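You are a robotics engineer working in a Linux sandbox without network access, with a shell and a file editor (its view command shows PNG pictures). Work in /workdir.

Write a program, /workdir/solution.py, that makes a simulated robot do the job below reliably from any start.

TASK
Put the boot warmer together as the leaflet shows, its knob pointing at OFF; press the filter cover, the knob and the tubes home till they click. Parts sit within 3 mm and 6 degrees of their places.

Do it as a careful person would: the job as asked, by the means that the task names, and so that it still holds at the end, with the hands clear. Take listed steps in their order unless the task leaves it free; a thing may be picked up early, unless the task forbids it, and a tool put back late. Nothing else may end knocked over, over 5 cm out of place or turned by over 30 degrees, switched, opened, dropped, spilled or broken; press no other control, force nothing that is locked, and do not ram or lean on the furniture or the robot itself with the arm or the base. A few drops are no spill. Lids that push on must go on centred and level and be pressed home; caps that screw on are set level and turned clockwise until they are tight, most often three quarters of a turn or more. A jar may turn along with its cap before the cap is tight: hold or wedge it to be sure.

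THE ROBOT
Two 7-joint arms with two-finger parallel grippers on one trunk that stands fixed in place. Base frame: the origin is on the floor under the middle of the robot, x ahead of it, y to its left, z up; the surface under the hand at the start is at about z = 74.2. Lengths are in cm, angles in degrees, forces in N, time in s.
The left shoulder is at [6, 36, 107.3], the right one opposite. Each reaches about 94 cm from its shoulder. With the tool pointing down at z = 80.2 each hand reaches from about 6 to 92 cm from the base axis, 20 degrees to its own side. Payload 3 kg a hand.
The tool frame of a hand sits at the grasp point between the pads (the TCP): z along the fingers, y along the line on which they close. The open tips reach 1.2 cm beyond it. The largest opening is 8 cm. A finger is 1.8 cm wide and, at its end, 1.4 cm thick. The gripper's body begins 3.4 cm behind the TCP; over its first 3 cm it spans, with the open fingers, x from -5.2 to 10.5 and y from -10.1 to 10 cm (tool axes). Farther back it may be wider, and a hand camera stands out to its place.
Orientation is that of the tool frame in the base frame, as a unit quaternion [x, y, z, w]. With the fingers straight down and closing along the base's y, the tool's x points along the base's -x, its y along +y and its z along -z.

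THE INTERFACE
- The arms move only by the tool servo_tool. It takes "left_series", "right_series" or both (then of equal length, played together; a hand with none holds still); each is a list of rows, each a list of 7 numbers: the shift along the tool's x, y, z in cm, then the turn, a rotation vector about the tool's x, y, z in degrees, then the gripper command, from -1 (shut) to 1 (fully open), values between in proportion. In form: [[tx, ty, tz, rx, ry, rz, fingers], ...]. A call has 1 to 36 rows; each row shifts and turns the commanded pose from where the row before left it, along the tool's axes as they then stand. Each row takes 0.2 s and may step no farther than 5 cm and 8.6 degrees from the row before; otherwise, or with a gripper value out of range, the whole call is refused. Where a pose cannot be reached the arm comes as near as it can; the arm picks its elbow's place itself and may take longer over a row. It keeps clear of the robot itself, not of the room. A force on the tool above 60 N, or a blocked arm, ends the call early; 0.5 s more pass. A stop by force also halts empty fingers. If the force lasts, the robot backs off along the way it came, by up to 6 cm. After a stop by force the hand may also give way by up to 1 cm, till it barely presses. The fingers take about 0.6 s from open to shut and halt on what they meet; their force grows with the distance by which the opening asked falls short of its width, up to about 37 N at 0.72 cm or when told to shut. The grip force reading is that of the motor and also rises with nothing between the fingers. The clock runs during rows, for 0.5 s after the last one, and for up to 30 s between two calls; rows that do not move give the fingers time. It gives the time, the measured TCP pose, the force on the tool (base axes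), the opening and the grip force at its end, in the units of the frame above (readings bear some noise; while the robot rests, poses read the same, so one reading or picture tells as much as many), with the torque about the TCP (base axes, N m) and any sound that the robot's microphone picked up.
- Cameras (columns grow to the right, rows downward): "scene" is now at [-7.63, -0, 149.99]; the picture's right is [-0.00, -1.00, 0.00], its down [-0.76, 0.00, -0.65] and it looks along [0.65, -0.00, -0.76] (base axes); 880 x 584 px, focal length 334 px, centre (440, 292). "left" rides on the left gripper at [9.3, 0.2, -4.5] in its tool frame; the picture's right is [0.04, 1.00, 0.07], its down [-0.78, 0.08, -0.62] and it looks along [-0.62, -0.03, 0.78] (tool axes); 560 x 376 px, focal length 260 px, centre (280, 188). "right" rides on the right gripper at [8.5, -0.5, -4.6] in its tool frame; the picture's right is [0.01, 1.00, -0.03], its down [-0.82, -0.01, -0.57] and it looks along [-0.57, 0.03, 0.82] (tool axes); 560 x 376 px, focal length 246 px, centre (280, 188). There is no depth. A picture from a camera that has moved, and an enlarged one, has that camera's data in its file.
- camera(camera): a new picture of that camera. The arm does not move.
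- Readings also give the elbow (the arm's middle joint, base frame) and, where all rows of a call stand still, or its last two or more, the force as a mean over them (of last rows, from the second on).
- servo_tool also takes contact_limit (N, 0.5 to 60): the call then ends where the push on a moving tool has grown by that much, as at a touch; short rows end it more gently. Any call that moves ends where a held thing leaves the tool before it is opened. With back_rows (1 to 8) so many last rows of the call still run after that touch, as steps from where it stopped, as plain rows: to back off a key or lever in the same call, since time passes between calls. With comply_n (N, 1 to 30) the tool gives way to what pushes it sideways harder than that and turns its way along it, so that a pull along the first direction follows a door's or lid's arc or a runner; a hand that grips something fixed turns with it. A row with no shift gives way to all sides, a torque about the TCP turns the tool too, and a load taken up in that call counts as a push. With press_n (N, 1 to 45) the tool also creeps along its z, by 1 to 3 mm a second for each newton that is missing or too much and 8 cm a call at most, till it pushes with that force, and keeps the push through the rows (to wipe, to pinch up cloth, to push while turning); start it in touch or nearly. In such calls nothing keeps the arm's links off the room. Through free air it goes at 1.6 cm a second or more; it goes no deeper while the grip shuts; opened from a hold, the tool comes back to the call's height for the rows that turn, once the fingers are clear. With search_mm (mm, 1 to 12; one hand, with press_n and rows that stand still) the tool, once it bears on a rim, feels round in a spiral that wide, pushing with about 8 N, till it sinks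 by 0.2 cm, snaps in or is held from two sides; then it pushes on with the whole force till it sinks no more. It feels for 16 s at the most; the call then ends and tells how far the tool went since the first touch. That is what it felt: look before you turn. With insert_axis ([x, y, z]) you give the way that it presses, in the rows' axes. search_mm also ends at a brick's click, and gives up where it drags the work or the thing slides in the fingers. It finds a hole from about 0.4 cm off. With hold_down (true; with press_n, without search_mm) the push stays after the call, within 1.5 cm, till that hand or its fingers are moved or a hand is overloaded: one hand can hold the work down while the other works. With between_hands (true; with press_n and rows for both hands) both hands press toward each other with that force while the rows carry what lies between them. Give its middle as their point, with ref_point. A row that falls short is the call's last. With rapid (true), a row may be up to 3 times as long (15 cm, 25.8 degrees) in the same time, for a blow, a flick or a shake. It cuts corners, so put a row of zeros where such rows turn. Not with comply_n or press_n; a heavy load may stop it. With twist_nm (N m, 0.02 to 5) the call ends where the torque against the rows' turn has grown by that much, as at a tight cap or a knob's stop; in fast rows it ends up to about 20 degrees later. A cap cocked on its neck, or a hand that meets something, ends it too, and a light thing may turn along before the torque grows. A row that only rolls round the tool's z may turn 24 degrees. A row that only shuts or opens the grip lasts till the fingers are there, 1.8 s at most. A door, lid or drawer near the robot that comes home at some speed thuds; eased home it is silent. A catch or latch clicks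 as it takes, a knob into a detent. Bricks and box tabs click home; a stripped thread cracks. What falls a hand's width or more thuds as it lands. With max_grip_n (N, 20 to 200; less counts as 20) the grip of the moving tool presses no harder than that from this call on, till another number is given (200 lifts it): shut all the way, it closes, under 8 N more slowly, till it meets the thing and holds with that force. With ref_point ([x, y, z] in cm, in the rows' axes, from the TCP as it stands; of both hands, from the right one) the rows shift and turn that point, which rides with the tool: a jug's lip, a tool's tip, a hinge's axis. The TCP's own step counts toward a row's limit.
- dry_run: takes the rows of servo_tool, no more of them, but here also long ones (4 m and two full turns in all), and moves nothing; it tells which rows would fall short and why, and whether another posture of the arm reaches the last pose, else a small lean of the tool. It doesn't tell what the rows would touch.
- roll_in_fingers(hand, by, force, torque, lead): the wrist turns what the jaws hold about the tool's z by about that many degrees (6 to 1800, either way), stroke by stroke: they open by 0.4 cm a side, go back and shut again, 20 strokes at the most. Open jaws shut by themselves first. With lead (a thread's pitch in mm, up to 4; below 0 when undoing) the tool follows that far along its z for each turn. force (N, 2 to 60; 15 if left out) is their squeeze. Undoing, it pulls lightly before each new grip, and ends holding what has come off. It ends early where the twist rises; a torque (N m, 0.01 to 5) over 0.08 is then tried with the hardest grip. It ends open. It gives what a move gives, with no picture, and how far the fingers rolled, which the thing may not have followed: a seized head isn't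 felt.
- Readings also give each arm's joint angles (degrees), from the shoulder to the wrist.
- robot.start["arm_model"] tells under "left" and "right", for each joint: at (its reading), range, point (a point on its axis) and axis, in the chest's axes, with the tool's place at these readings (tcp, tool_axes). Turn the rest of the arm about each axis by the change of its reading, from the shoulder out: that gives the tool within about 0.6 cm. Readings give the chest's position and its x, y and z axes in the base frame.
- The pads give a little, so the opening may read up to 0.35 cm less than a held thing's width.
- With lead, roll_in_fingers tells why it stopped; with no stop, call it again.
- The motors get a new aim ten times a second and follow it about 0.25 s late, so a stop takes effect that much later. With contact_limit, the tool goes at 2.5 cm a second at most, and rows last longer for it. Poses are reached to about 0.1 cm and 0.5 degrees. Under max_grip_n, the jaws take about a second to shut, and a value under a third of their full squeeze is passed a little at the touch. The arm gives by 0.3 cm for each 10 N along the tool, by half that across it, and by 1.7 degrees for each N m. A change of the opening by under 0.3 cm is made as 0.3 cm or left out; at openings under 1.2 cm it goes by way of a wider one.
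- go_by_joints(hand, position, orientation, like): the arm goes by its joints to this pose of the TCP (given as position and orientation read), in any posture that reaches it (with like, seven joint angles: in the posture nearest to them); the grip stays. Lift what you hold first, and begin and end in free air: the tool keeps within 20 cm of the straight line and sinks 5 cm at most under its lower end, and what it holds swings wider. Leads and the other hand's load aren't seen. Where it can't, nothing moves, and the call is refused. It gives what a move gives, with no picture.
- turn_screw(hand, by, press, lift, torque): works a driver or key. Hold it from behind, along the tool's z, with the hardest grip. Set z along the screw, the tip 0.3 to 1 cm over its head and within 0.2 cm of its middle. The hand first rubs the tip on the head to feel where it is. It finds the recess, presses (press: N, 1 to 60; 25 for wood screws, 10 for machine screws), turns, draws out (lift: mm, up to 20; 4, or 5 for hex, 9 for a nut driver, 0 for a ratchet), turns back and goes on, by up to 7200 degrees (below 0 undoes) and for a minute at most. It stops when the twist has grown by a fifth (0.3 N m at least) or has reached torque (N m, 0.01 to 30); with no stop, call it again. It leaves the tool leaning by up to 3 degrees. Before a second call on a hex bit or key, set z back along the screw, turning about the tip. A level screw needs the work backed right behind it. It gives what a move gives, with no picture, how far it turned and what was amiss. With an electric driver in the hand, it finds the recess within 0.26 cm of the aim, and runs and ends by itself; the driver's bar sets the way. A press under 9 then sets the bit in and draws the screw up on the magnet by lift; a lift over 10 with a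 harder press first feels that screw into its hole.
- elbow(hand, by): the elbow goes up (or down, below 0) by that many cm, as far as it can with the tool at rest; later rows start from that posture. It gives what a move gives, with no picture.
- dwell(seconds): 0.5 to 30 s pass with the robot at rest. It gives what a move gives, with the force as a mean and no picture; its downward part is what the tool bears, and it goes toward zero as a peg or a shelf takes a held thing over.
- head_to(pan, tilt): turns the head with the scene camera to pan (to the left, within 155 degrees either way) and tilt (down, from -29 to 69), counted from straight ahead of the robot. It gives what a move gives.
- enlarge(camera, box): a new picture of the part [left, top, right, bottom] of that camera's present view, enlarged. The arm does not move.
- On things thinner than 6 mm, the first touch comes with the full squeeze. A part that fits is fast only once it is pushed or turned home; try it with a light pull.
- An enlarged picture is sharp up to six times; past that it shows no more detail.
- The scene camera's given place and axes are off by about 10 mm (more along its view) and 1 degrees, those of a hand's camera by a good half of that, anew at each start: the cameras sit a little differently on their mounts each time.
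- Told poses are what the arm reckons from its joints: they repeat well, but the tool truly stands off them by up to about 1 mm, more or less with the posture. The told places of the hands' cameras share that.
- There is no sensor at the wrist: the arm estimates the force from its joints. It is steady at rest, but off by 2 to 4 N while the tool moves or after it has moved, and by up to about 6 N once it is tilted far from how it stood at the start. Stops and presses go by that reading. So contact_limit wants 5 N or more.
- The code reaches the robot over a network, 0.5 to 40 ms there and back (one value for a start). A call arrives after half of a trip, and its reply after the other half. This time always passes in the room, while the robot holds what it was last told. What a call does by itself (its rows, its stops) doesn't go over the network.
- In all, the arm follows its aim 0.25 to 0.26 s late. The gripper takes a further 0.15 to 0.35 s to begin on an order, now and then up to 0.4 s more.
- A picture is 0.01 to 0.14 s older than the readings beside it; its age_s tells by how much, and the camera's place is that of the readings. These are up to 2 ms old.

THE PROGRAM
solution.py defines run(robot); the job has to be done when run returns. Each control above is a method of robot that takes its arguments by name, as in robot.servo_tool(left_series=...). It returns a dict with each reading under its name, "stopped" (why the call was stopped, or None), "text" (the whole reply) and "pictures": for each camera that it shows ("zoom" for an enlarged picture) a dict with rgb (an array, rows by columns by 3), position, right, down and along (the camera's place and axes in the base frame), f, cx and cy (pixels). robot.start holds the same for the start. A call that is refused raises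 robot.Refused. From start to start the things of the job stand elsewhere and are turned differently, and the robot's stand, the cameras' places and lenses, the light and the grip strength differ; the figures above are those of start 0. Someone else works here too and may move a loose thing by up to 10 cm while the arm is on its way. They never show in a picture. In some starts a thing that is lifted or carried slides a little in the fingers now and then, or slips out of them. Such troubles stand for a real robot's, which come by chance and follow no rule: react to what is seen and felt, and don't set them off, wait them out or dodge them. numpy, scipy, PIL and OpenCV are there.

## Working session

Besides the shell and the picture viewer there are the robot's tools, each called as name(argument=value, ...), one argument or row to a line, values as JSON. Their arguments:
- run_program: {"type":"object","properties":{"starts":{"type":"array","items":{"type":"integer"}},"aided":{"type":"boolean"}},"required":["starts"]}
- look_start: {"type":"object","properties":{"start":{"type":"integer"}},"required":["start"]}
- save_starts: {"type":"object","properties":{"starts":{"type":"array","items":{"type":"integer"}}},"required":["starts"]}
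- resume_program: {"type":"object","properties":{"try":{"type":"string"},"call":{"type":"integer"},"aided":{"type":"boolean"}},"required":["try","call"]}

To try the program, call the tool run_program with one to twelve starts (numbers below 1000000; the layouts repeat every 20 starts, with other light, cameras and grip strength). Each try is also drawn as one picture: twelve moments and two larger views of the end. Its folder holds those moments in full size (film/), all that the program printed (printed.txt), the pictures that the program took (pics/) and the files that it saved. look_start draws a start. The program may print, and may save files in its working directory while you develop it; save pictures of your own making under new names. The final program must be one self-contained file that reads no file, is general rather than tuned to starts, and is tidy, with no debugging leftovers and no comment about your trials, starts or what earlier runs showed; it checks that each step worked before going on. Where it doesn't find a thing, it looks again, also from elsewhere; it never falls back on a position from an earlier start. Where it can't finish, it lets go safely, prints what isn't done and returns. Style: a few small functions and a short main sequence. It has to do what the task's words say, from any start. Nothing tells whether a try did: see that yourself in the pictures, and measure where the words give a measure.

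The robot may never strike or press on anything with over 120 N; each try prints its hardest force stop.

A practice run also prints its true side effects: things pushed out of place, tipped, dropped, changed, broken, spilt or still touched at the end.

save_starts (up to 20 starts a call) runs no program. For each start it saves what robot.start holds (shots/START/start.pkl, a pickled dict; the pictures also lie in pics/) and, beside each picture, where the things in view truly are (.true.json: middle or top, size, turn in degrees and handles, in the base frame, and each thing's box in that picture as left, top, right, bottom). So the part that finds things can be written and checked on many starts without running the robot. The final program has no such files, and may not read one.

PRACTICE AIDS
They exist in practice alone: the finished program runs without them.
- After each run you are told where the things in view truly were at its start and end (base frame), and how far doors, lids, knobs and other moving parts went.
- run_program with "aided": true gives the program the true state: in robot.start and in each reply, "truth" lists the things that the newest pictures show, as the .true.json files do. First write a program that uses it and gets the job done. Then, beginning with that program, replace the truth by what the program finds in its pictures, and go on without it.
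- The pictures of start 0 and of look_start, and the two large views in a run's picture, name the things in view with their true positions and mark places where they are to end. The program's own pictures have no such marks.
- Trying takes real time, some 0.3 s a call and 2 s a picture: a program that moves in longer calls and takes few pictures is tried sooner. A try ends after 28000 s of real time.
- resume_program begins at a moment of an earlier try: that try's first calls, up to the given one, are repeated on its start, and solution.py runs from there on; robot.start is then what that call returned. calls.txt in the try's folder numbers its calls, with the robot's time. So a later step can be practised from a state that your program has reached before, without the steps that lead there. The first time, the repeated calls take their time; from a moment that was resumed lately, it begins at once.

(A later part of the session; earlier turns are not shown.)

```bash
cd /workdir && ls && wc -l src/*.py dev/*.py && cat src/a_geom.py src/b_shapes.py src/c_kit.py
```

```text
dev
pics
runs
shots
solution.py
src
start0
survey.py
    92 src/a_geom.py
    90 src/b_shapes.py
    89 src/c_kit.py
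   152 src/d_view.py
   182 src/e_find.py
    92 src/f_kin.py
   127 src/g_robot.py
   132 src/h_bench.py
   153 src/i_plan.py
   180 src/j_survey.py
   193 src/k_act.py
    83 src/l_way.py
    74 src/m_main.py
    30 dev/bundle.py
    17 dev/cands.py
    24 dev/data.py
    28 dev/e1.py
    19 dev/e2.py
    32 dev/e3.py
    42 dev/e4.py
    29 dev/e5.py
    49 dev/geo.py
    25 dev/geo2.py
    71 dev/lib0.py
    16 dev/sim.py
    17 dev/t.py
    25 dev/t2.py
    49 dev/t3.py
    14 dev/t4.py
     7 dev/t5.py
    28 dev/viz.py
  2161 total
"""Assemble the boot warmer: felt, cover, knob (at OFF), tubes, drip cups, nozzles.

Things are found by matching the edges and colours of simple shape models to the pictures. The
cameras are calibrated on the base, moves are checked against a model of the arms and of what stands
on the table, and every part is measured in the hand before it goes in and in its seat afterwards.
Lengths are in cm, angles in degrees, poses are 4 x 4 matrices in the robot's base frame.
"""
import copy
import itertools
import re
from collections import namedtuple

import cv2
import numpy as np
from scipy.spatial.transform import Rotation

HANDS = ("left", "right")
UP = np.array([0.0, 0.0, 1.0])


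# ---------------------------------------------------------------- poses

def shift(x=0.0, y=0.0, z=0.0):
    pose = np.eye(4)
    pose[:3, 3] = x, y, z
    return pose


def turn(x=0.0, y=0.0, z=0.0):
    """The turn by this rotation vector."""
    pose = np.eye(4)
    pose[:3, :3] = cv2.Rodrigues(np.radians([x, y, z]))[0]
    return pose


def inverse(pose):
    return np.linalg.inv(pose)


def apply(pose, points):
    return np.asarray(points) @ pose[:3, :3].T + pose[:3, 3]


def place_of(pose):
    return pose[:3, 3]


def yaw_of(pose):
    return np.degrees(np.arctan2(pose[1, 0], pose[0, 0]))


def tilt_of(pose):
    return np.degrees(np.arccos(np.clip(pose[2, 2], -1, 1)))


def turn_between(a, b):
    """The rotation vector, in a's axes, that takes a to b."""
    return Rotation.from_matrix(a[:3, :3].T @ b[:3, :3]).as_rotvec(degrees=True)


def norm(vectors):
    return np.linalg.norm(vectors, axis=-1)


def unit(vectors):
    return vectors / np.maximum(norm(vectors), 1e-9)[..., None]


def distance(a, b):
    return norm(place_of(a) - place_of(b))


def wrap(angle, period=360):
    return (angle + period / 2) % period - period / 2


def raised(pose, height):
    return shift(z=height) @ pose


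def pointing_down(yaw, pitch=0):
    """An attitude of the tool. At yaw 0 its camera is on the robot's side; a pitch above 0 lifts the camera."""
    return turn(z=yaw) @ turn(y=180 + pitch)


def nudged(pose, change):
    """The pose shifted by change[:3] and turned about its own origin by change[3:6], in base axes."""
    moved = turn(*change[3:6]) @ pose
    moved[:3, 3] = place_of(pose) + change[:3]
    return moved


# ---------------------------------------------------------------- shapes

def subdivided(points, scale=1.0, step=0.5):
    """The polyline with extra points, so that no piece is longer than step."""
    points = np.array(points, float)
    pieces = [np.linspace(a, b, int(norm((b - a) * scale) / step) + 1, endpoint=False)
              for a, b in zip(points, points[1:])]
    return np.vstack(pieces + [points[-1]])


class Solid:
    """A profile of (offset, height) points swept round an axis, or round a rectangle of half sizes `half`."""

    CELL = 0.025

    def __init__(self, profile, half=(0, 0), at=(0, 0)):
        self.profile, self.half, self.at = np.array(profile, float), np.array(half, float), np.array(at, float)
        cells = self.cells(self.profile[:, 0], self.profile[:, 1])
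        section = np.zeros(cells.max(axis=0)[::-1] + 3, np.uint8)
        self.section = cv2.erode(cv2.fillPoly(section, [cells], 1), np.ones((5, 5))) > 0

    def cells(self, offset, height):
        return np.stack([(offset + self.half.min()) / self.CELL, height / self.CELL + 2], -1).astype(np.int32)

    def contains(self, points):
        x, y = np.abs(points[..., 0] - self.at[0]), np.abs(points[..., 1] - self.at[1])
        offset = np.maximum(x - self.half[0], y - self.half[1]) if self.half.any() else np.hypot(x, y)
        cells = np.clip(self.cells(offset, points[..., 2]), 0, np.array(self.section.shape[::-1]) - 1)
        return self.section[cells[..., 1], cells[..., 0]]

    def edges(self):
        """For each edge of the mesh: its middle, its run and the normals of the faces beside it."""
        if self.half.any():
            corners = [(1, -1), (1, 1), (-1, 1), (-1, -1), (1, -1)]
            ring = subdivided(corners, self.half, 0.35)[:-1]
        else:
            angles = np.radians(np.arange(0, 360, 7.5))
            ring = np.c_[np.cos(angles), np.sin(angles)]
        profile = subdivided(self.profile)
        flat = self.at + ring[:, None] * (self.half + profile[:, :1])
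        here = np.dstack([flat, np.broadcast_to(profile[:, 1], flat.shape[:2])])
        beside = np.roll(here, -1, axis=0)
        normals = unit(np.cross(beside[:, 1:] - here[:, :-1], here[:, 1:] - beside[:, :-1]))
        level = [(here + beside)[:, 1:-1] / 2, (beside - here)[:, 1:-1], normals[:, :-1], normals[:, 1:]]
        rising = [(here[:, 1:] + here[:, :-1]) / 2, np.diff(here, axis=1), normals, np.roll(normals, 1, axis=0)]
        return np.concatenate([np.stack(group, 2).reshape(-1, 4, 3) for group in (level, rising)])


def block(half, height):
    return Solid([(-min(half), 0), (0, 0), (0, height), (-min(half), height)], half)


def stripe(half, at, height):
    return Solid([(0, height - 0.01), (0, height), (-min(half), height)], half, at)


class Shape:
    """A thing made of solids. Its origin is its middle, and `scale` turns the solids' lengths into cm."""

    def __init__(self, solids, scale):
        self.bodies = [solid for solid in solids if solid.section.any()]
        self.round = not solids[0].half.any()
        edges = np.concatenate([solid.edges() for solid in solids])
        self.size = np.ptp(edges[:, 0], axis=0) * scale
        self.scale, self.middle = scale, UP * self.size / 2
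        edges[:, :2] *= scale
        edges[:, 0] -= self.middle
        bend = np.sum(edges[:, 2] * edges[:, 3], axis=1)
        real = (bend < 0.9999) & (norm(edges[:, 1]) > 0.02)
        self.edges, self.sharp = edges[real], bend[real] < 0.75
        cloud = np.random.default_rng(0).uniform(-0.5, 0.5, (1000, 3)) * self.size
        self.inner_points = cloud[self.contains(cloud)][:40]
        self.corners = self.edges[:, 0]

    def contains(self, points):
        return np.any([solid.contains((points + self.middle) / self.scale) for solid in self.bodies], axis=0)

    def hides(self, points, eye, depth):
        """Which points have the shape between them and the eye, within `depth` of them."""
        steps = np.geomspace(0.6, depth, 36) - 0.5
        return self.contains(points[:, None] + unit(eye - points)[:, None] * steps[:, None]).any(axis=1)

    def outline(self, eye):
        """Middles and runs of the creases and silhouette edges that show from the eye."""
        front = np.einsum("nkd,nd->nk", self.edges[:, 2:], eye - self.edges[:, 0]) > 0
        edges = self.edges[np.where(self.sharp, front.any(axis=1), front[:, 0] != front[:, 1])]
        edges = edges[~self.hides(edges[:, 0], eye, norm(self.size))]
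        return edges[:, 0], edges[:, 1]


# ---------------------------------------------------------------- the kit

DECK, FRAME_TOP, SOCKET_TOP, TUBE_LENGTH = 4.5, 5.17, 6.4, 13.0
FRAME, SPINDLE, SOCKETS = (-3.92, -3.29), (4.33, -3.44), [(-5.375, 3.135), (5.375, 3.135)]
USUAL_SCALE, ROUGH_TABLE_HEIGHT = 1.15, 74.2


def arc(centre, radii, start, stop, points=5):
    angles = np.radians(np.linspace(start, stop, points))
    return list(np.add(centre, np.c_[np.cos(angles), np.sin(angles)] * radii))


def rings(*corners):
    """A closed profile through these corners."""
    start = np.mean([corners[0], corners[-1]], axis=0)
    return [start, *corners, start]


SOLIDS = {
    "base": [
        Solid([(-6.5, 0), *arc((-0.78, 0.8), 0.78, -90, 0), *arc((-0.74, DECK - 0.74), 0.74, 0, 90), (-6.5, DECK)],
              half=(9.5, 6.5)),
        *[Solid(rings((2.08, DECK), (2.08, 6.32), (2, SOCKET_TOP), (1.72, SOCKET_TOP), (1.58, 6.26), (1.58, DECK)),
                at=socket) for socket in SOCKETS],
        Solid(rings((0, DECK), (0, FRAME_TOP), (-0.21, FRAME_TOP), (-0.21, DECK)), half=(2.66, 1.87), at=FRAME),
        *[stripe((0.155, 1.25), np.add(FRAME, (0.482 * k, 0)), DECK + 0.02) for k in range(-4, 5)],
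        Solid([(0.25, DECK), (0.25, 5.3), (0, 5.37)], at=SPINDLE)],
    "felt": [block((2.35, 1.57), 1.55)],
    "cover": [Solid([(-2.245, 1.63), (-0.31, 1.63), (-0.31, 0), (0, 0), (0, 1.96), (-2.245, 1.96)], half=(3.03, 2.245)),
              *[stripe((0.168, 1.31), (0.69 * k, 0), 1.97) for k in range(-3, 4)]],
    "knob": [Solid([(0, 0), (1.26, 0), (1.26, 1.3), (1.13, 1.5), (0, 1.5)]), stripe((0.565, 0.14), (-0.565, 0), 1.53)],
    "tube": [Solid(rings((1.558, 0), (1.558, TUBE_LENGTH), (1.3, TUBE_LENGTH), (1.3, 0)))],
    "cup": [Solid(rings((2.51, 0), (2.51, 1.46), (2.27, 1.46), (2.27, 0.47), (1.61, 0.47), (1.61, 0)))],
    "nozzle": [Solid([(0, 0), (1.15, 0), (1.25, 1.3), (1.55, 1.3), (1.78, 1.45), (1.9, 1.75), (1.9, 4.5), (1.55, 5.5),
                      (1.15, 5.85), (0.7, 6.1), (0, 6.2)])],
}

# Ranges of lightness and of warmth (red over blue), as logarithms of their ratio to the table's.
COLOURS = {
    "base": ((-1.5, -0.1), (-0.9, -0.2)), "felt": ((-0.45, 1.0), (-0.12, 0.15)), "cover": ((-1.3, 0.5), (0.4, 3.0)),
    "knob": ((-0.45, 1.0), (-0.15, 0.2)), "tube": ((-0.7, 0.6), (-0.3, 0.07)), "cup": ((-1.3, 0.5), (0.4, 3.0)),
    "nozzle": ((-2.2, -0.4), (-0.25, 0.1)),
}

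# How a part usually rests, and how else it may: its turn, and the yaw after which it looks the same.
RESTS = {"base": [(turn(), 360)], "felt": [(turn(), 180)], "cover": [(turn(), 180)], "knob": [(turn(), 0)],
         "tube": [(turn(x=90), 180), (turn(), 0)], "cup": [(turn(), 0)], "nozzle": [(turn(), 0)]}
ODD_RESTS = {"felt": [(turn(x=90), 180), (turn(y=90), 180)],
             "cover": [(turn(x=90), 360), (turn(y=90), 360), (turn(x=180), 180)],
             "knob": [(turn(x=90), 360), (turn(x=180), 0)], "tube": [],
             "cup": [(turn(x=90), 360), (turn(x=180), 0)], "nozzle": [(turn(x=90), 360)]}

# The leaflet's steps. `spot` and `floor` tell where on the base the part's underside ends up,
# `rim` is the height at which it meets the seat's edge if it comes down off centre.
Seat = namedtuple("Seat", "name spot floor rim")
TUBE_TOP = DECK + TUBE_LENGTH
SEATS = [Seat("felt", FRAME, DECK, FRAME_TOP), Seat("cover", FRAME, DECK, FRAME_TOP), Seat("knob", SPINDLE, DECK, 5.36),
         *[Seat("tube", socket, DECK, SOCKET_TOP) for socket in SOCKETS],
         *[Seat("cup", socket, SOCKET_TOP, TUBE_TOP) for socket in SOCKETS],
         *[Seat("nozzle", socket, TUBE_TOP - 1.3, TUBE_TOP) for socket in SOCKETS]]
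# The parts that click home, each with the opening at which the fingertips bear on its top.
CLICKING = {"cover": 2.4, "knob": 1.3, "tube": 2.0}


class Kind(Shape):
    """One sort of part of the kit."""

    def __init__(self, name, scale):
        super().__init__(SOLIDS[name], scale)
        self.name = name

    def half_extent(self, direction):
        """How far the part reaches from its middle in this direction of its own axes."""
        x, y, z = np.abs(direction) * self.size / 2
        return (np.hypot(x, y) if self.round else x + y) + z

    def resting(self, attitude, spot):
        """The pose in which the part, turned like this, rests on this point of the table."""
        pose = attitude.copy()
        pose[:3, 3] = spot + UP * self.half_extent(attitude[2, :3])
        return pose

    def symmetries(self):
        """The turns after which the part fits its seat just as well."""
        step = {"felt": 180, "cover": 180, "knob": 360}.get(self.name, 15)
        flips = (0, 180) if self.name in ("felt", "tube") else (0,)
        return np.array([turn(z=yaw) @ turn(x=flip) for yaw in range(0, 360, step) for flip in flips])
```

```bash
cd /workdir && cat src/d_view.py src/e_find.py
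```

```text
# ---------------------------------------------------------------- pictures

def camera_pose(picture):
    pose = shift(*picture["position"])
    pose[:3, :3] = Rotation.from_matrix(np.c_[picture["right"], picture["down"], picture["along"]]).as_matrix()
    return pose


def blurred(layer, width):
    return cv2.GaussianBlur(layer, (0, 0), width)


def edge_energy(tones):
    """Per pixel: the squared gradient as a vector of doubled angle, and its length."""
    dx, dy = (cv2.Sobel(tones, -1, *order, scale=1 / 8) for order in ((1, 0), (0, 1)))
    return np.dstack([(dx * dx - dy * dy).sum(axis=2), (2 * dx * dy).sum(axis=2), (dx * dx + dy * dy).sum(axis=2)])


def crisp_edges(rgb):
    """The layer of edge normals as doubled angles: of length 1 on a sharp edge, 0 on soft shadows and plain faces."""
    fine, coarse = (edge_energy(blurred(np.log(rgb + np.float32(40)), width)) for width in (1, 3))
    excess = np.maximum(np.sqrt(fine[..., 2:]) - np.sqrt(coarse[..., 2:]), 0) ** 2
    return unit(fine[..., :2]) * excess / (excess + 0.015 ** 2)


def doubled(normals):
    x, y = normals[..., 0], normals[..., 1]
    return np.stack([x * x - y * y, 2 * x * y], -1)


class View:
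    """A picture with its camera, whose told pose is put right by `correction`."""

    def __init__(self, picture, correction=np.eye(4), table_tone=0):
        self.pose = camera_pose(picture) @ correction
        self.focal = picture["f"]
        self.centre = np.array([picture["cx"], picture["cy"]]) - 0.5
        self.size = np.array(picture["rgb"].shape[1::-1])
        self.colours = blurred(picture["rgb"].astype(np.float32), 0.9) + 15
        self.tones = np.log(self.colours) - np.float32(table_tone)
        self.lightness, self.warmth = self.tones.mean(axis=2), self.tones[..., 0] - self.tones[..., 2]
        self.crisp = crisp_edges(picture["rgb"])
        self.open = np.pad(np.ones(self.size[::-1] - 6, np.float32), 3)

    def at(self, pose):
        view = copy.copy(self)
        view.pose = pose
        return view

    def depth(self, points):
        return np.maximum((points - place_of(self.pose)) @ self.pose[:3, 2], 0.1)

    def project(self, points):
        across = (points - place_of(self.pose)) @ self.pose[:3, :2]
        return self.centre + self.focal * across / self.depth(points)[..., None]

    def shows(self, points):
        return self.sample(self.project(points), self.open) > 0.5

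    def sample(self, pixels, layer):
        if not pixels.size:
            return np.zeros(pixels.shape[:-1] + layer.shape[2:])
        grid = pixels.reshape(len(pixels), -1, 2).astype(np.float32)
        values = cv2.remap(layer, grid, None, cv2.INTER_LINEAR, borderMode=cv2.BORDER_REPLICATE)
        return values.reshape(pixels.shape[:-1] + layer.shape[2:])

    def tone_at(self, points):
        """The usual logarithmic colour at those of these points that show."""
        return np.median(self.sample(self.project(points[self.shows(points)]), np.log(self.colours)), axis=0)

    def past(self, bodies):
        """The view without what these convex bodies, each given by its corners, cover."""
        view = copy.copy(self)
        view.open = self.open.copy()
        for corners in bodies:
            if self.depth(corners).max() > 1:
                hull = cv2.convexHull(np.clip(self.project(corners), -3e4, 3e4).astype(np.int32))
                cv2.polylines(cv2.fillConvexPoly(view.open, hull, 0), [hull], True, 0, 5)
        return view

    def coloured(self, lightness, warmth):
        """The layer that is 1 where lightness and warmth lie in these ranges."""
        return (cv2.inRange(self.lightness, *lightness) & cv2.inRange(self.warmth, *warmth) > 0).astype(np.float32)

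    def grain(self, blur):
        """A layer like that of the crisp edges, but smeared out by so many pixels."""
        energy = blurred(edge_energy(blurred(self.tones, blur / 2)), blur) * blur ** 2
        return energy[..., :2] * self.open[..., None] / (energy[..., 2:] + 0.05 ** 2)


def sized(pose, scale):
    return pose @ np.diag([scale, scale, scale, 1.0])


def visible_edges(shape, pose, view):
    """The shape's edge points that the view shows, with their normals and lengths in the picture."""
    points, runs = shape.outline(apply(inverse(pose), place_of(view.pose)))
    along = view.project(apply(pose, points + runs / 2)) - view.project(apply(pose, points - runs / 2))
    keep = view.shows(apply(pose, points))
    return points[keep], unit(along[keep, ::-1] * [1, -1]), norm(along[keep])


def match_edges(shape, pose, view, reach):
    """Pair the shape's edge points with the picture's edges within `reach` cm of them."""
    points, normals, lengths = visible_edges(shape, pose, view)
    if not len(points):
        return points, normals, normals, lengths
    pixels = view.project(apply(pose, points))
    per_cm = view.focal / view.depth(apply(pose, points))
    steps = np.linspace(-1, 1, 25)
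    spans = np.maximum(reach * per_cm, 2.5)[:, None] * normals
    sideways = normals[:, ::-1] * [1, -1] * np.clip(lengths / 3, 1, 3)[:, None]
    grid = (pixels[:, None, None] + steps[:, None, None] * spans[:, None, None]
            + np.array([[-1], [0], [1]]) * sideways[:, None, None])
    gap = (normals * np.maximum(norm(spans) / 12, 1)[:, None])[:, None, None]
    outer, inner = (view.sample(grid + way, view.colours).mean(axis=2) for way in (gap, -gap))
    rise, contrast = norm(outer - inner), norm(np.log(outer / inner))[:, 1:-1]
    before, middle, after = rise[:, :-2], rise[:, 1:-1], rise[:, 2:]
    merit = ((middle >= before) & (middle > after)) * contrast / (contrast + 0.15) * np.exp(-1.5 * steps[1:-1] ** 2)
    best = np.arange(len(points)), merit.argmax(axis=1)
    vertex = (before - after)[best] / np.minimum(2 * (before + after - 2 * middle)[best], -1e-6)
    found = pixels + (steps[1:-1][best[1]] + np.clip(vertex, -1, 1) / 12)[:, None] * spans
    trust = (merit[best] > 0) * np.clip((contrast[best] - 0.02) / 0.1, 0, 1) * lengths / per_cm
    return points, found, normals / per_cm[:, None], trust


def improved(x, model, matches, spread, tolerance):
    """The model's parameters after one robust step toward these matches."""
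    def misses(x):
        return np.concatenate([np.sum((view.project(apply(pose, points)) - found) * normals, axis=1)
                               for (_, pose, view), (points, found, normals, _) in zip(model(x), matches)])

    free = np.flatnonzero(spread)
    changes, trust, miss = np.diag(spread)[free], np.concatenate([match[3] for match in matches]), misses(x)
    slopes = np.stack([(misses(x + 1e-3 * change) - miss) / 1e-3 for change in changes], 1)
    step = np.zeros(len(free))
    for _ in range(5):
        weights = trust / (tolerance ** 2 + (miss + slopes @ step) ** 2)
        step = -np.linalg.solve(slopes.T * weights @ slopes + np.eye(len(free)),
                                slopes.T @ (weights * miss) + x[free] / np.take(spread, free))
    return x + step @ changes


def fit_edges(model, spread, reaches):
    """The parameters, expected within `spread` of zero, for which the (shape, pose, view) triples
    that model(parameters) lists lie best on the pictures' edges."""
    x = np.zeros(len(spread))
    for reach in reaches:
        x = improved(x, model, [match_edges(*triple, reach) for triple in model(x)], spread, 0.3 * reach)
    return x


# ---------------------------------------------------------------- finding things

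ON_TABLE, ADRIFT = (1, 1, 0, 0, 0, 10), (1, 1, 1, 3, 3, 5)
SURE, LIKELY = 0.5, 0.35
ENOUGH = {"felt": 0.6, "cover": 0.6, "knob": 0.55, "tube": 0.48, "cup": 0.7, "nozzle": 0.65}


def square(centre, radius, step):
    """A level grid of points about the centre."""
    count = max(1, round(2 * radius / step))
    line = (np.arange(count) - (count - 1) / 2) * step
    return centre + np.stack(np.meshgrid(line, line, 0, indexing="ij"), -1).reshape(-1, 3)


def refined(kind, pose, view, spread=ON_TABLE, reaches=(0.7, 0.5, 0.3, 0.2, 0.1)):
    """The pose near this one in which the part's edges lie best on the picture's."""
    return nudged(pose, fit_edges(lambda x: [(kind, nudged(pose, x), view)], spread, reaches))


def aimed(knob, pose, view):
    """The knob's pose turned so that its pointer lies on the red mark, and whether there is such a mark."""
    angles = np.radians(np.arange(0, 360, 2))
    rays = -np.c_[np.cos(angles), np.sin(angles), 0 * angles][:, None] * np.linspace(0.4, 1, 6)[:, None] * knob.scale
    red = view.sample(view.project(apply(pose, rays + knob.middle)), view.warmth).mean(axis=1)
    red -= np.median(red)
    mark = np.maximum(red - red.max() / 2, 0) @ np.exp(1j * angles)
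    return pose @ turn(z=np.angle(mark, deg=True)), red.max() > 0.15


def share_shown(kind, pose, view):
    return view.shows(apply(pose, kind.inner_points)).mean()


def support(kind, pose, view):
    """From 0 to 1: how well edges and colours bear out that the part is there, as far as the view shows it."""
    points, normals, lengths = visible_edges(kind, pose, view)
    inner = apply(pose, kind.inner_points)
    inner = inner[view.shows(inner)]
    if len(inner) < 5 or len(points) < 8:
        return 0.0
    pixels = view.project(apply(pose, points))
    slack = max(0.7, 0.05 * view.focal / view.depth(place_of(pose)))
    met = view.sample(pixels[:, None] + np.linspace(-slack, slack, 5)[:, None] * normals[:, None], view.crisp)
    edges = np.average(np.einsum("nkd,nd->nk", met, doubled(normals)).max(axis=1).clip(0), weights=lengths)
    colour = view.sample(view.project(inner), view.coloured(*COLOURS[kind.name])).mean()
    return edges * min(1, colour / 0.7)


def settled(kind, pose, view, spread=ON_TABLE):
    """The support for the part near this pose, and its refined pose."""
    pose, doubt = refined(kind, pose, view, spread), 1.0
    if kind.name == "knob":
        pose = refined(kind, aimed(kind, pose, view)[0], view, spread, (0.3, 0.2, 0.1))
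        pose, marked = aimed(kind, pose, view)
        doubt = 1.0 if marked or apply(inverse(pose), place_of(view.pose))[2] < 0 else 0.5
    return doubt * support(kind, pose, view), pose


def guesses(kind, rests, view, centre, radius, bodies=(), step=0.45):
    """Rough scores and poses of the part within a level square about the centre, outside these bodies."""
    depth = norm(centre - place_of(view.pose))
    grain = view.grain(max(1.2, 0.38 * step * view.focal / depth))
    colour = view.coloured(*COLOURS[kind.name]) * view.open
    width = int(kind.size[1] * 1.4 * view.focal / depth) + 1
    promise = np.minimum(cv2.blur(colour, (width, width)) / 0.12, cv2.blur(norm(grain), (width, width)) / 0.06)
    tile = 2 * radius / np.ceil(2 * radius / (0.22 * depth))
    for middle, (rest, period) in itertools.product(square(centre, radius, tile), rests):
        offsets = square(np.zeros(3), tile / 2, step)
        spots = place_of(kind.resting(rest, middle)) + offsets
        offsets = offsets[(view.sample(view.project(spots), promise) > 1) & view.shows(spots) & (least_gaps(bodies, spots) > 0.5)]
        for yaw in np.arange(0, max(period, 1), 200 * step / kind.size.max()) if len(offsets) else []:
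            pose = kind.resting(turn(z=yaw) @ rest, middle)
            score = shifted_scores(kind, pose, offsets, view, grain, colour)
            for best in np.argsort(-score)[:12]:
                yield score[best], shift(*offsets[best]) @ pose


def shifted_scores(kind, pose, offsets, view, grain, colour):
    points, runs = kind.outline(apply(inverse(pose), place_of(view.pose)))
    along = view.project(apply(pose, points + runs / 2)) - view.project(apply(pose, points - runs / 2))
    lengths = np.cumsum(norm(along))
    chosen = np.searchsorted(lengths, np.linspace(0, lengths[-1], 56, endpoint=False))
    met = view.sample(view.project(apply(pose, points[chosen]) + offsets[:, None]), grain)
    inner = view.sample(view.project(apply(pose, kind.inner_points[:12]) + offsets[:, None]), colour)
    return -np.einsum("nkd,kd->n", met, doubled(unit(along[chosen]))) / 56 * np.minimum(inner.mean(axis=1) / 0.7, 1)


def likeliest(kind, scored_poses, count):
    """The best poses, leaving out those that only repeat a better one."""
    chosen = []
    for _, pose in sorted(scored_poses, key=lambda guess: -guess[0]):
        if all(distance(pose, other) > kind.size.max() / 2 or pose[2, :3] @ other[2, :3] < 0.9 for other in chosen):
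            chosen.append(pose)
            if len(chosen) == count:
                break
    return chosen


def best_of(scored):
    return max(scored, key=lambda entry: entry[0], default=(0, None))


def find_base(view, centre, radius, scales):
    """The support, pose and scale of the base about this point of the table."""
    found = [(0, None, None)]
    for kind in (Kind("base", scale) for scale in scales):
        for pose in likeliest(kind, guesses(kind, RESTS["base"], view, centre, radius, step=0.9), 1):
            for start in (pose, pose @ turn(z=180)):
                x = fit_edges(lambda x: [(kind, sized(nudged(start, x), 1 + x[6]), view)],
                              (*ON_TABLE, np.std(scales)), (1.2, 0.8, 0.5, 0.3, 0.2))
                found.append((support(kind, sized(nudged(start, x), 1 + x[6]), view), nudged(start, x),
                              kind.scale * (1 + x[6])))
    return best_of(found)


def followed(kind, pose, view, radius):
    """The pose shifted over the table, by up to this radius, to where the view shows the thing."""
    offsets = square(np.zeros(3), radius, 0.3)
    grain = view.grain(max(1.2, 0.2 * view.focal / view.depth(place_of(pose))))
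    scores = shifted_scores(kind, pose, offsets, view, grain, view.coloured(*COLOURS[kind.name]))
    return shift(*offsets[scores.argmax()]) @ pose


def calibration(base, pose, views, middle_height=None):
    """From (camera, view) pairs that show the base: the least support, its pose and scale, the cameras' corrections."""
    cameras = sorted({camera for camera, _ in views})

    def corrections(x):
        return {camera: shift(*c[:3]) @ turn(*c[3:]) for camera, c in zip(cameras, x[7:].reshape(-1, 6))}

    def model(x):
        return [(base, sized(nudged(pose, x), 1 + x[6]), view.at(view.pose @ corrections(x)[camera]))
                for camera, view in views]

    spread = np.r_[2, 2, 1 if middle_height is None else 0, 0, 0, 3, 0.03,
                   np.repeat([1.0 if camera == "scene" else 0.5 for camera in cameras], 6)]
    x = np.zeros(len(spread))
    x[2] = 0 if middle_height is None else middle_height - pose[2, 3]
    for radius in (6, 2, 0.5):
        matches = [match_edges(base, refined(base, followed(base, there, view, radius), view, ADRIFT), view, 0.1)
                   for _, there, view in model(x)]
        for tolerance in (1, 0.3, 0.1):
            x = improved(x, model, matches, spread, tolerance)
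    return min(support(*triple) for triple in model(x)), nudged(pose, x), base.scale * (1 + x[6]), corrections(x)


def foot_line(view, beyond):
    """The ends of the nearest long edge of paper that runs across the table beyond this point, or None."""
    across, ahead = np.meshgrid(np.arange(-60, 90.0), np.arange(7, 55, 0.2))
    paper = cv2.dilate(view.coloured((-0.2, 1.5), (-0.2, 0.3)), np.ones((12, 1)), anchor=(0, 11))
    edges = view.crisp * np.roll(paper, 4, axis=0)[..., None]
    found = []
    for yaw in np.arange(-20, 20, 0.5):
        points = apply(shift(*beyond) @ turn(z=yaw), np.dstack([ahead, across, 0 * ahead]))
        pixels = view.project(points)
        met = -np.sum(view.sample(pixels, edges) * doubled(unit(pixels[:, 1:2] - pixels[:, :1])), axis=2)
        total = np.cumsum(np.where(view.shows(points), np.maximum(met, 0) - 0.5, 0.001), axis=1)
        gain = total - np.minimum.accumulate(total, axis=1)
        for row in np.flatnonzero(gain.max(axis=1) > 9):
            last = gain[row].argmax()
            ends = points[row, [total[row, :last].argmin(), last]]
            found.append((gain[row, last] - ends[:, 0].mean(), ends))
    return best_of(found)[1]


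def clutter_discs(view, centre):
    """Middles and radii of discs that cover the rough things on the table about the centre."""
    count, step = 220, 0.5
    points = square(centre, count * step / 2, step).reshape(count, count, 3)
    pixels = view.project(points)
    energy = blurred(edge_energy(view.colours), 1.5)
    roughness = cv2.medianBlur((4 * np.sqrt(np.abs(energy[..., 2] - norm(energy[..., :2])))).astype(np.uint8), 15)
    rough = np.float32(roughness > 2.5 * np.median(roughness) + 2)
    foreign = view.shows(points) & (view.sample(pixels, view.coloured((-0.3, 0.6), (-0.2, 0.2))) < 0.5)
    radii = cv2.distanceTransform(cv2.medianBlur(foreign.astype(np.uint8), 5), cv2.DIST_L2, 5) * step
    radii = np.minimum(radii, 9) * view.sample(pixels, rough).round()
    while radii.max() > 1.8:
        middle, radius = points.reshape(-1, 3)[radii.argmax()], radii.max()
        radii[norm(points - middle) < 0.8 * radius] = 0
        yield middle, radius
```

```bash
cd /workdir && cat src/f_kin.py src/g_robot.py src/h_bench.py
```

```text
# ---------------------------------------------------------------- arm model

class Kinematics:
    """Forward and inverse kinematics of one arm, for many postures at once."""

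    def __init__(self, model, chest):
        self.zero = np.array(model["at"])
        self.low, self.high = np.transpose(model["range"]) + [[8, 8, 8, 27, 8, 8, 10], [-8, -8, -8, -8, -8, -8, -10]]
        self.points = apply(chest, model["point"])
        self.axes = unit(np.array(model["axis"])) @ chest[:3, :3].T
        self.tool = shift(*model["tcp"])
        self.tool[:3, :3] = Rotation.from_matrix(np.transpose(model["tool_axes"])).as_matrix()
        self.tool = chest @ self.tool
        self.shoulder = self.points[0]

    def forward(self, joints):
        """The tool's pose, and a point on each joint's axis and its direction."""
        angles = np.radians(joints - self.zero)[..., None, None]
        link = np.broadcast_to(np.eye(4), joints.shape[:-1] + (4, 4))
        points, axes = [], []
        for k, (point, axis) in enumerate(zip(self.points, self.axes)):
            points.append(link[..., :3, :3] @ point + link[..., :3, 3])
            axes.append(link[..., :3, :3] @ axis)
            twist = np.zeros((4, 4))
            twist[:3, :3], twist[:3, 3] = np.cross(np.eye(3), axis), np.cross(point, axis)
            angle = angles[..., k, :, :]
            link = link @ (np.eye(4) + np.sin(angle) * twist + (1 - np.cos(angle)) * (twist @ twist))
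        return link @ self.tool, np.stack(points, -2), np.stack(axes, -2)

    def bearing(self, points):
        offset = points - self.shoulder
        return np.degrees(np.arctan2(offset[..., 1], offset[..., 0]))

    def strain(self, joints):
        """A cost that grows as joints near the ends of their ranges."""
        return 3 * np.sum(((2 * joints - self.low - self.high) / (self.high - self.low)) ** 6, axis=-1)

    def solve(self, goals, near=None):
        """Joint angles for these tool poses, elbow up or near the given ones, and which of them reach."""
        goals = np.array(goals)
        joints = np.zeros((len(goals), 7)) + ([0, 15, 0, 100, 0, 65, 0] if near is None else near)
        if near is None:
            joints[:, 0] = self.bearing(goals[:, :3, 3]) * self.axes[0, 2]
        middle = (self.low[6] + self.high[6]) / 2
        freedom = np.array([0.5, 1, 0.3, 1, 1, 1, 2])
        for round_ in range(28):
            tool, points, axes = self.forward(joints)
            twist = Rotation.from_matrix(goals[:, :3, :3] @ tool[:, :3, :3].transpose(0, 2, 1)).as_rotvec()
            error = np.c_[(goals - tool)[:, :3, 3] / 30, twist]
            if norm(error).max() < 2e-4:
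                break
            slopes = np.dstack([np.cross(axes, tool[:, None, :3, 3] - points) / 30, axes]) * freedom[:, None]
            effort = np.linalg.solve(slopes.transpose(0, 2, 1) @ slopes + 2e-3 * np.eye(6), error[..., None])
            step = np.degrees(slopes @ effort)[..., 0]
            joints += freedom * step / np.maximum(np.abs(step).max(axis=1, keepdims=True) / 20, 1)
            if near is None and round_ < 12:
                joints[:, 6] = middle + wrap(joints[:, 6] - middle)
                joints[:, :6] = np.clip(joints, self.low, self.high)[:, :6]
            else:
                joints = np.clip(joints, self.low, self.high)
        return joints, norm(error) < 3e-3


OPEN, SLACK, RELEASE = 8.0, 1.6, 0.7


def hand_bodies(opening):
    """The corners, in the tool's frame, of the two fingers and of the palm."""
    finger = [(x, opening / 2 + y, z) for x in (-1.05, 1.05) for y, z in ((0, 1.2), (1.5, 1.2), (0, -3.5), (3.6, -3.5))]
    return np.array([finger, np.multiply(finger, (1, -1, 1)), list(itertools.product((-5, 2), (-10, 10), (-3.3, -4)))])


def hand_spheres(opening):
    """Rows of x, y, z and radius in the tool's frame: spheres that cover the hand, with some room to spare."""
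    finger = [(0.45, 0.95, 0.75, 0.45), (-0.45, 0.95, 0.75, 0.45), (0, 1.1, -0.6, 1.0), (0, 1.6, -2.2, 1.2)]
    return np.array([*[(x, side * (opening / 2 + y), z, radius) for x, y, z, radius in finger for side in (-1, 1)],
                     *itertools.product((-1.1, 1.1), np.linspace(-9.3, 9.3, 12), [-4.4], [1.3]),
                     *itertools.product([0], np.linspace(-7.7, 7.7, 7), [-7.9], [3.3]),
                     *itertools.product([-4.2], (-2, 0, 2), (-5.4, -7.3), [1.5]),
                     (9, 0, -6.2, 2.5), (6.5, 0, -7.7, 1.9), (4, 0, -9, 1.9), (0, -6.3, -13, 3.3), (0, 6.3, -13, 3.3),
                     *itertools.product([0], [0], (-12.5, -15.5, -18.5, -22), [5.1])])


def arm_spheres(kinematics, joints, on_tool):
    """The middles, for each posture, and the radii of spheres that cover the forearm and what rides on the tool."""
    tool, points, axes = kinematics.forward(joints)
    elbow, wrist, inward = points[:, 3], points[:, 5], axes[:, 5] * -np.sign(kinematics.shoulder[1])
    forearm = [wrist, wrist + 8 * inward, *[wrist + share * (elbow - wrist) for share in (0.2, 0.4, 0.6)]]
    carried = on_tool[:, :3] @ tool[:, :3, :3].transpose(0, 2, 1) + tool[:, None, :3, 3]
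    return np.hstack([carried, np.stack(forearm, 1)]), np.r_[on_tool[:, 3], 6.5, 6.5, 8, 8, 8]


# ---------------------------------------------------------------- the robot

class Trouble(Exception):
    """A step did not work; looking again and trying anew may help."""


class Link:
    """The connection to the robot, with its latest readings and a count of the clicks heard."""

    def __init__(self, robot):
        self.robot, self.readings, self.clicks = robot, dict(robot.start), 0

    def call(self, control, **arguments):
        try:
            reply = getattr(self.robot, control)(**arguments)
        except self.robot.Refused as why:
            raise Trouble(f"{control} was refused: {why}") from why
        self.readings.update(reply)
        self.clicks += bool(re.search("heard:.*(snap|click)", reply["text"]))
        return reply


class Camera:
    """The scene camera, or the one that rides on an arm."""

    def __init__(self, link, name, arm=None):
        self.link, self.name, self.arm = link, name, arm
        self.whole = View(link.call("camera", camera=name)["pictures"][name])
        self.mount = inverse(self.carrier()) @ self.whole.pose
        self.correction, self.table_tone = np.eye(4), 0

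    def carrier(self):
        return self.arm.pose if self.arm else np.eye(4)

    def picture(self, points):
        """A picture, enlarged as far as these points stay in it."""
        size = self.whole.size
        pixels = np.clip(self.whole.at(self.carrier() @ self.mount @ self.correction).project(points), 0, size)
        half = size * max(np.max(np.ptp(pixels, axis=0) / size), 1 / 6) / 2
        middle = np.clip((pixels.min(axis=0) + pixels.max(axis=0)) / 2, half, size - half)
        box = [int(round(value)) for value in np.r_[middle - half, middle + half]]
        return self.link.call("enlarge", camera=self.name, box=box)["pictures"]["zoom"]

    def look(self, points):
        view = View(self.picture(points), self.correction, self.table_tone)
        return view.past(apply(self.arm.pose, hand_bodies(self.arm.width))) if self.arm else view


class Arm:
    """One arm with its gripper and camera. `load` is the part that it holds, `hold` that part's pose in the tool's frame."""

    def __init__(self, link, hand):
        self.link, self.hand = link, hand
        chest = shift(*link.readings["chest position"])
        chest[:3, :3] = np.transpose(link.readings["chest axes"])
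        self.kinematics = Kinematics(link.readings["arm_model"][hand], chest)
        self.opening, self.load, self.hold = OPEN, None, None
        self.camera = Camera(link, hand, self)

    @property
    def pose(self):
        pose = shift(*self.link.readings[f"{self.hand}_position"])
        pose[:3, :3] = Rotation.from_quat(self.link.readings[f"{self.hand}_orientation"]).as_matrix()
        return pose

    @property
    def joints(self):
        return np.array(self.link.readings[f"{self.hand}_joint angles"])

    @property
    def width(self):
        return self.link.readings[f"{self.hand}_grip_width"]

    def servo(self, steps, **options):
        """Play these rows with the present opening; tell why they were stopped, if they were."""
        rows = [[*map(float, step), 2 * float(self.opening) / OPEN - 1] for step in steps]
        for first in range(0, len(rows), 36):
            series = {f"{self.hand}_series": rows[first:first + 36]}
            stopped = self.link.call("servo_tool", **series, **options)["stopped"]
            if self.load and ("left the tool" in (stopped or "") or self.width < 1):
                name, self.load = self.load.kind.name, None
                raise Trouble(f"the {name} slipped out of the fingers")
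            if stopped:
                return stopped
        return None

    def follow(self, poses, step=3.5, **options):
        steps = []
        for start, end in zip([self.pose, *poses], poses):
            twist = turn_between(start, end)
            count = int(max(distance(start, end) / step, norm(twist) / 8)) + 1
            way = (place_of(end) - place_of(start)) / count
            steps += [np.r_[way @ (start @ turn(*twist * k / count))[:3, :3], twist / count] for k in range(count)]
        return self.servo(steps, **options)

    def is_at(self, goal, within):
        return distance(self.pose, goal) < within and norm(turn_between(self.pose, goal)) < 6 * within

    def move(self, goal, within=0.15):
        """Go straight to the goal, and put right what is left of the way."""
        for _ in range(3):
            if not self.is_at(goal, within) and self.follow([goal], step=1.5):
                break
        if not self.is_at(goal, 0.4):
            raise Trouble(f"the {self.hand} arm did not get to its goal")

    def feel(self, goal, step=0.3, force=6):
        """Go slowly toward the goal; tell whether a touch ended the move."""
        return bool(self.follow([goal], step, contact_limit=force))

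    def press(self, force, **options):
        """Push straight down."""
        self.servo(np.zeros((12, 6)), press_n=force, insert_axis=(-self.pose[2, :3]).tolist(), **options)

    def grip(self, opening, **options):
        self.opening = min(opening, OPEN)
        self.servo(np.zeros((2, 6)), **options)

    def let_go(self):
        self.load = None
        self.grip(self.width + RELEASE)

    def go_by_joints(self, goal, joints):
        self.link.call("go_by_joints", hand=self.hand, position=place_of(goal).tolist(), like=joints.tolist(),
                       orientation=Rotation.from_matrix(goal[:3, :3]).as_quat().tolist())


# ---------------------------------------------------------------- what stands on the table

class Body(namedtuple("Body", "pose half round")):
    """A box or an upright cylinder to keep clear of."""

    def gaps(self, points):
        local = np.abs((points - place_of(self.pose)) @ self.pose[:3, :3])
        if self.round:
            local[..., 0], local[..., 1] = np.hypot(local[..., 0], local[..., 1]), -np.inf
        return norm(np.maximum(local - self.half, 0)) + np.minimum((local - self.half).max(axis=-1), 0)

    def grown(self, margin):
        return self._replace(half=self.half + margin)

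    @property
    def corners(self):
        return apply(self.pose, list(itertools.product(*[(-half, half) for half in self.half])))


class Thing:
    """The base or a part, with its pose and, once it is fitted, its seat."""

    def __init__(self, kind, pose, seat=None):
        self.kind, self.pose, self.seat = kind, pose, seat

    @property
    def body(self):
        return Body(self.pose, self.kind.size / 2, self.kind.round)

    @property
    def corners(self):
        return apply(self.pose, self.kind.corners)


class Bench:
    """The robot's arms and cameras, and all that is known of the table."""

    def __init__(self, robot):
        self.link = Link(robot)
        self.arms = [Arm(self.link, hand) for hand in HANDS]
        self.scene = Camera(self.link, "scene")
        self.kinds, self.base, self.parts = {}, None, []
        self.leaflets, self.clutter, self.footing = [], [], []
        self.refuted, self.doubts = [], []

    def set_base(self, pose, scale):
        self.kinds = {name: Kind(name, scale) for name in SOLIDS}
        self.base, self.parts = Thing(self.kinds["base"], pose), []

    def move_base(self, pose):
        for thing in self.fitted:
            thing.pose = pose @ inverse(self.base.pose) @ thing.pose
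        self.base.pose = pose

    def on_base(self, spot, height):
        return self.base.pose @ shift(*np.r_[spot, height] * self.base.kind.scale - self.base.kind.middle)

    def seat_pose(self, seat):
        return self.on_base(seat.spot, seat.floor) @ shift(*self.kinds[seat.name].middle)

    def slide(self, seat):
        """How far above its seat a part is let go: the palm keeps the hand from taking a cup down its tube."""
        return max((seat.rim - seat.floor) * self.base.kind.scale - 4.4, 0)

    def depth(self, seat):
        """How far below the seat's rim the hand takes the part."""
        return (seat.rim - seat.floor) * self.base.kind.scale - self.slide(seat)

    def carrier(self, seat):
        """The fitted tube or the base on which the seat is."""
        return next((part for part in self.fitted if part.seat[:2] == ("tube", seat.spot) and part.seat != seat), self.base)

    def supposing(self, gone=None, *added, before=SEATS[0]):
        """The bench as it would be without one part, with these others, and with all seats before this one filled."""
        bench = copy.copy(self)
        bench.parts = [part for part in self.parts if part is not gone]
        bench.parts += [Thing(self.kinds[seat.name], self.seat_pose(seat), seat)
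                        for seat in self.open_seats() if SEATS.index(seat) < SEATS.index(before)] + list(added)
        return bench

    @property
    def centre(self):
        """The point of the table under the base."""
        return place_of(self.on_base((0, 0), 0))

    @property
    def fitted(self):
        return [part for part in self.parts if part.seat]

    def loose(self, *names):
        return [part for part in self.parts if not part.seat and (part.kind.name in names or not names)]

    def open_seats(self):
        return [seat for seat in SEATS if all(part.seat != seat for part in self.parts)]

    def missing(self, name):
        held = [arm.load for arm in self.arms if arm.load]
        return sum(seat.name == name for seat in SEATS) - sum(part.kind.name == name for part in self.parts + held)

    def bodies(self, *left_out):
        """The things on the table whose shape is known."""
        scale = self.base.kind.scale
        base = [Body(self.on_base((0, 0), DECK / 2), np.r_[self.base.kind.size[:2], DECK * scale] / 2, False),
                *[Body(self.on_base(socket, DECK), np.array([2.08, 2.08, SOCKET_TOP - DECK]) * scale, True)
                  for socket in SOCKETS]]
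        return base + self.leaflets + [part.body for part in self.parts if part not in left_out]

    def obstacles(self, *left_out):
        table = Body(shift(*self.centre - 5 * UP), np.array([200, 200, 5]), False)
        return [table, *self.clutter, *self.bodies(*left_out)]

    def has_footing(self, point, margin=0):
        """Whether the point lies among places where things have stood, and so on the table."""
        hull = cv2.convexHull(np.float32(self.footing)[:, :2].copy())
        return cv2.pointPolygonTest(hull, tuple(map(float, point[:2])), True) >= -margin

    def unhidden(self, view, pose, *left_out):
        """The view without the things that stand in front of this pose."""
        eye = place_of(view.pose)
        low = pose[2, 3] < self.centre[2] + DECK
        nearer = [thing for thing in self.parts + [self.base] * bool(low) if thing not in left_out
                  and norm((place_of(thing.pose) - eye)[:2]) < norm((place_of(pose) - eye)[:2]) - 0.5]
        return view.past(thing.corners for thing in nearer + self.leaflets * bool(pose[2, 3] < self.centre[2] + 2.5))


def least_gaps(bodies, points):
    """For each point, how far it is from the nearest of these bodies."""
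    middle = points.reshape(-1, 3).mean(axis=0)
    reach = norm(points - middle).max() + 12
    return np.min([np.full(points.shape[:-1], 12.0)] + [body.gaps(points) for body in bodies if body.gaps(middle) < reach], axis=0)
```

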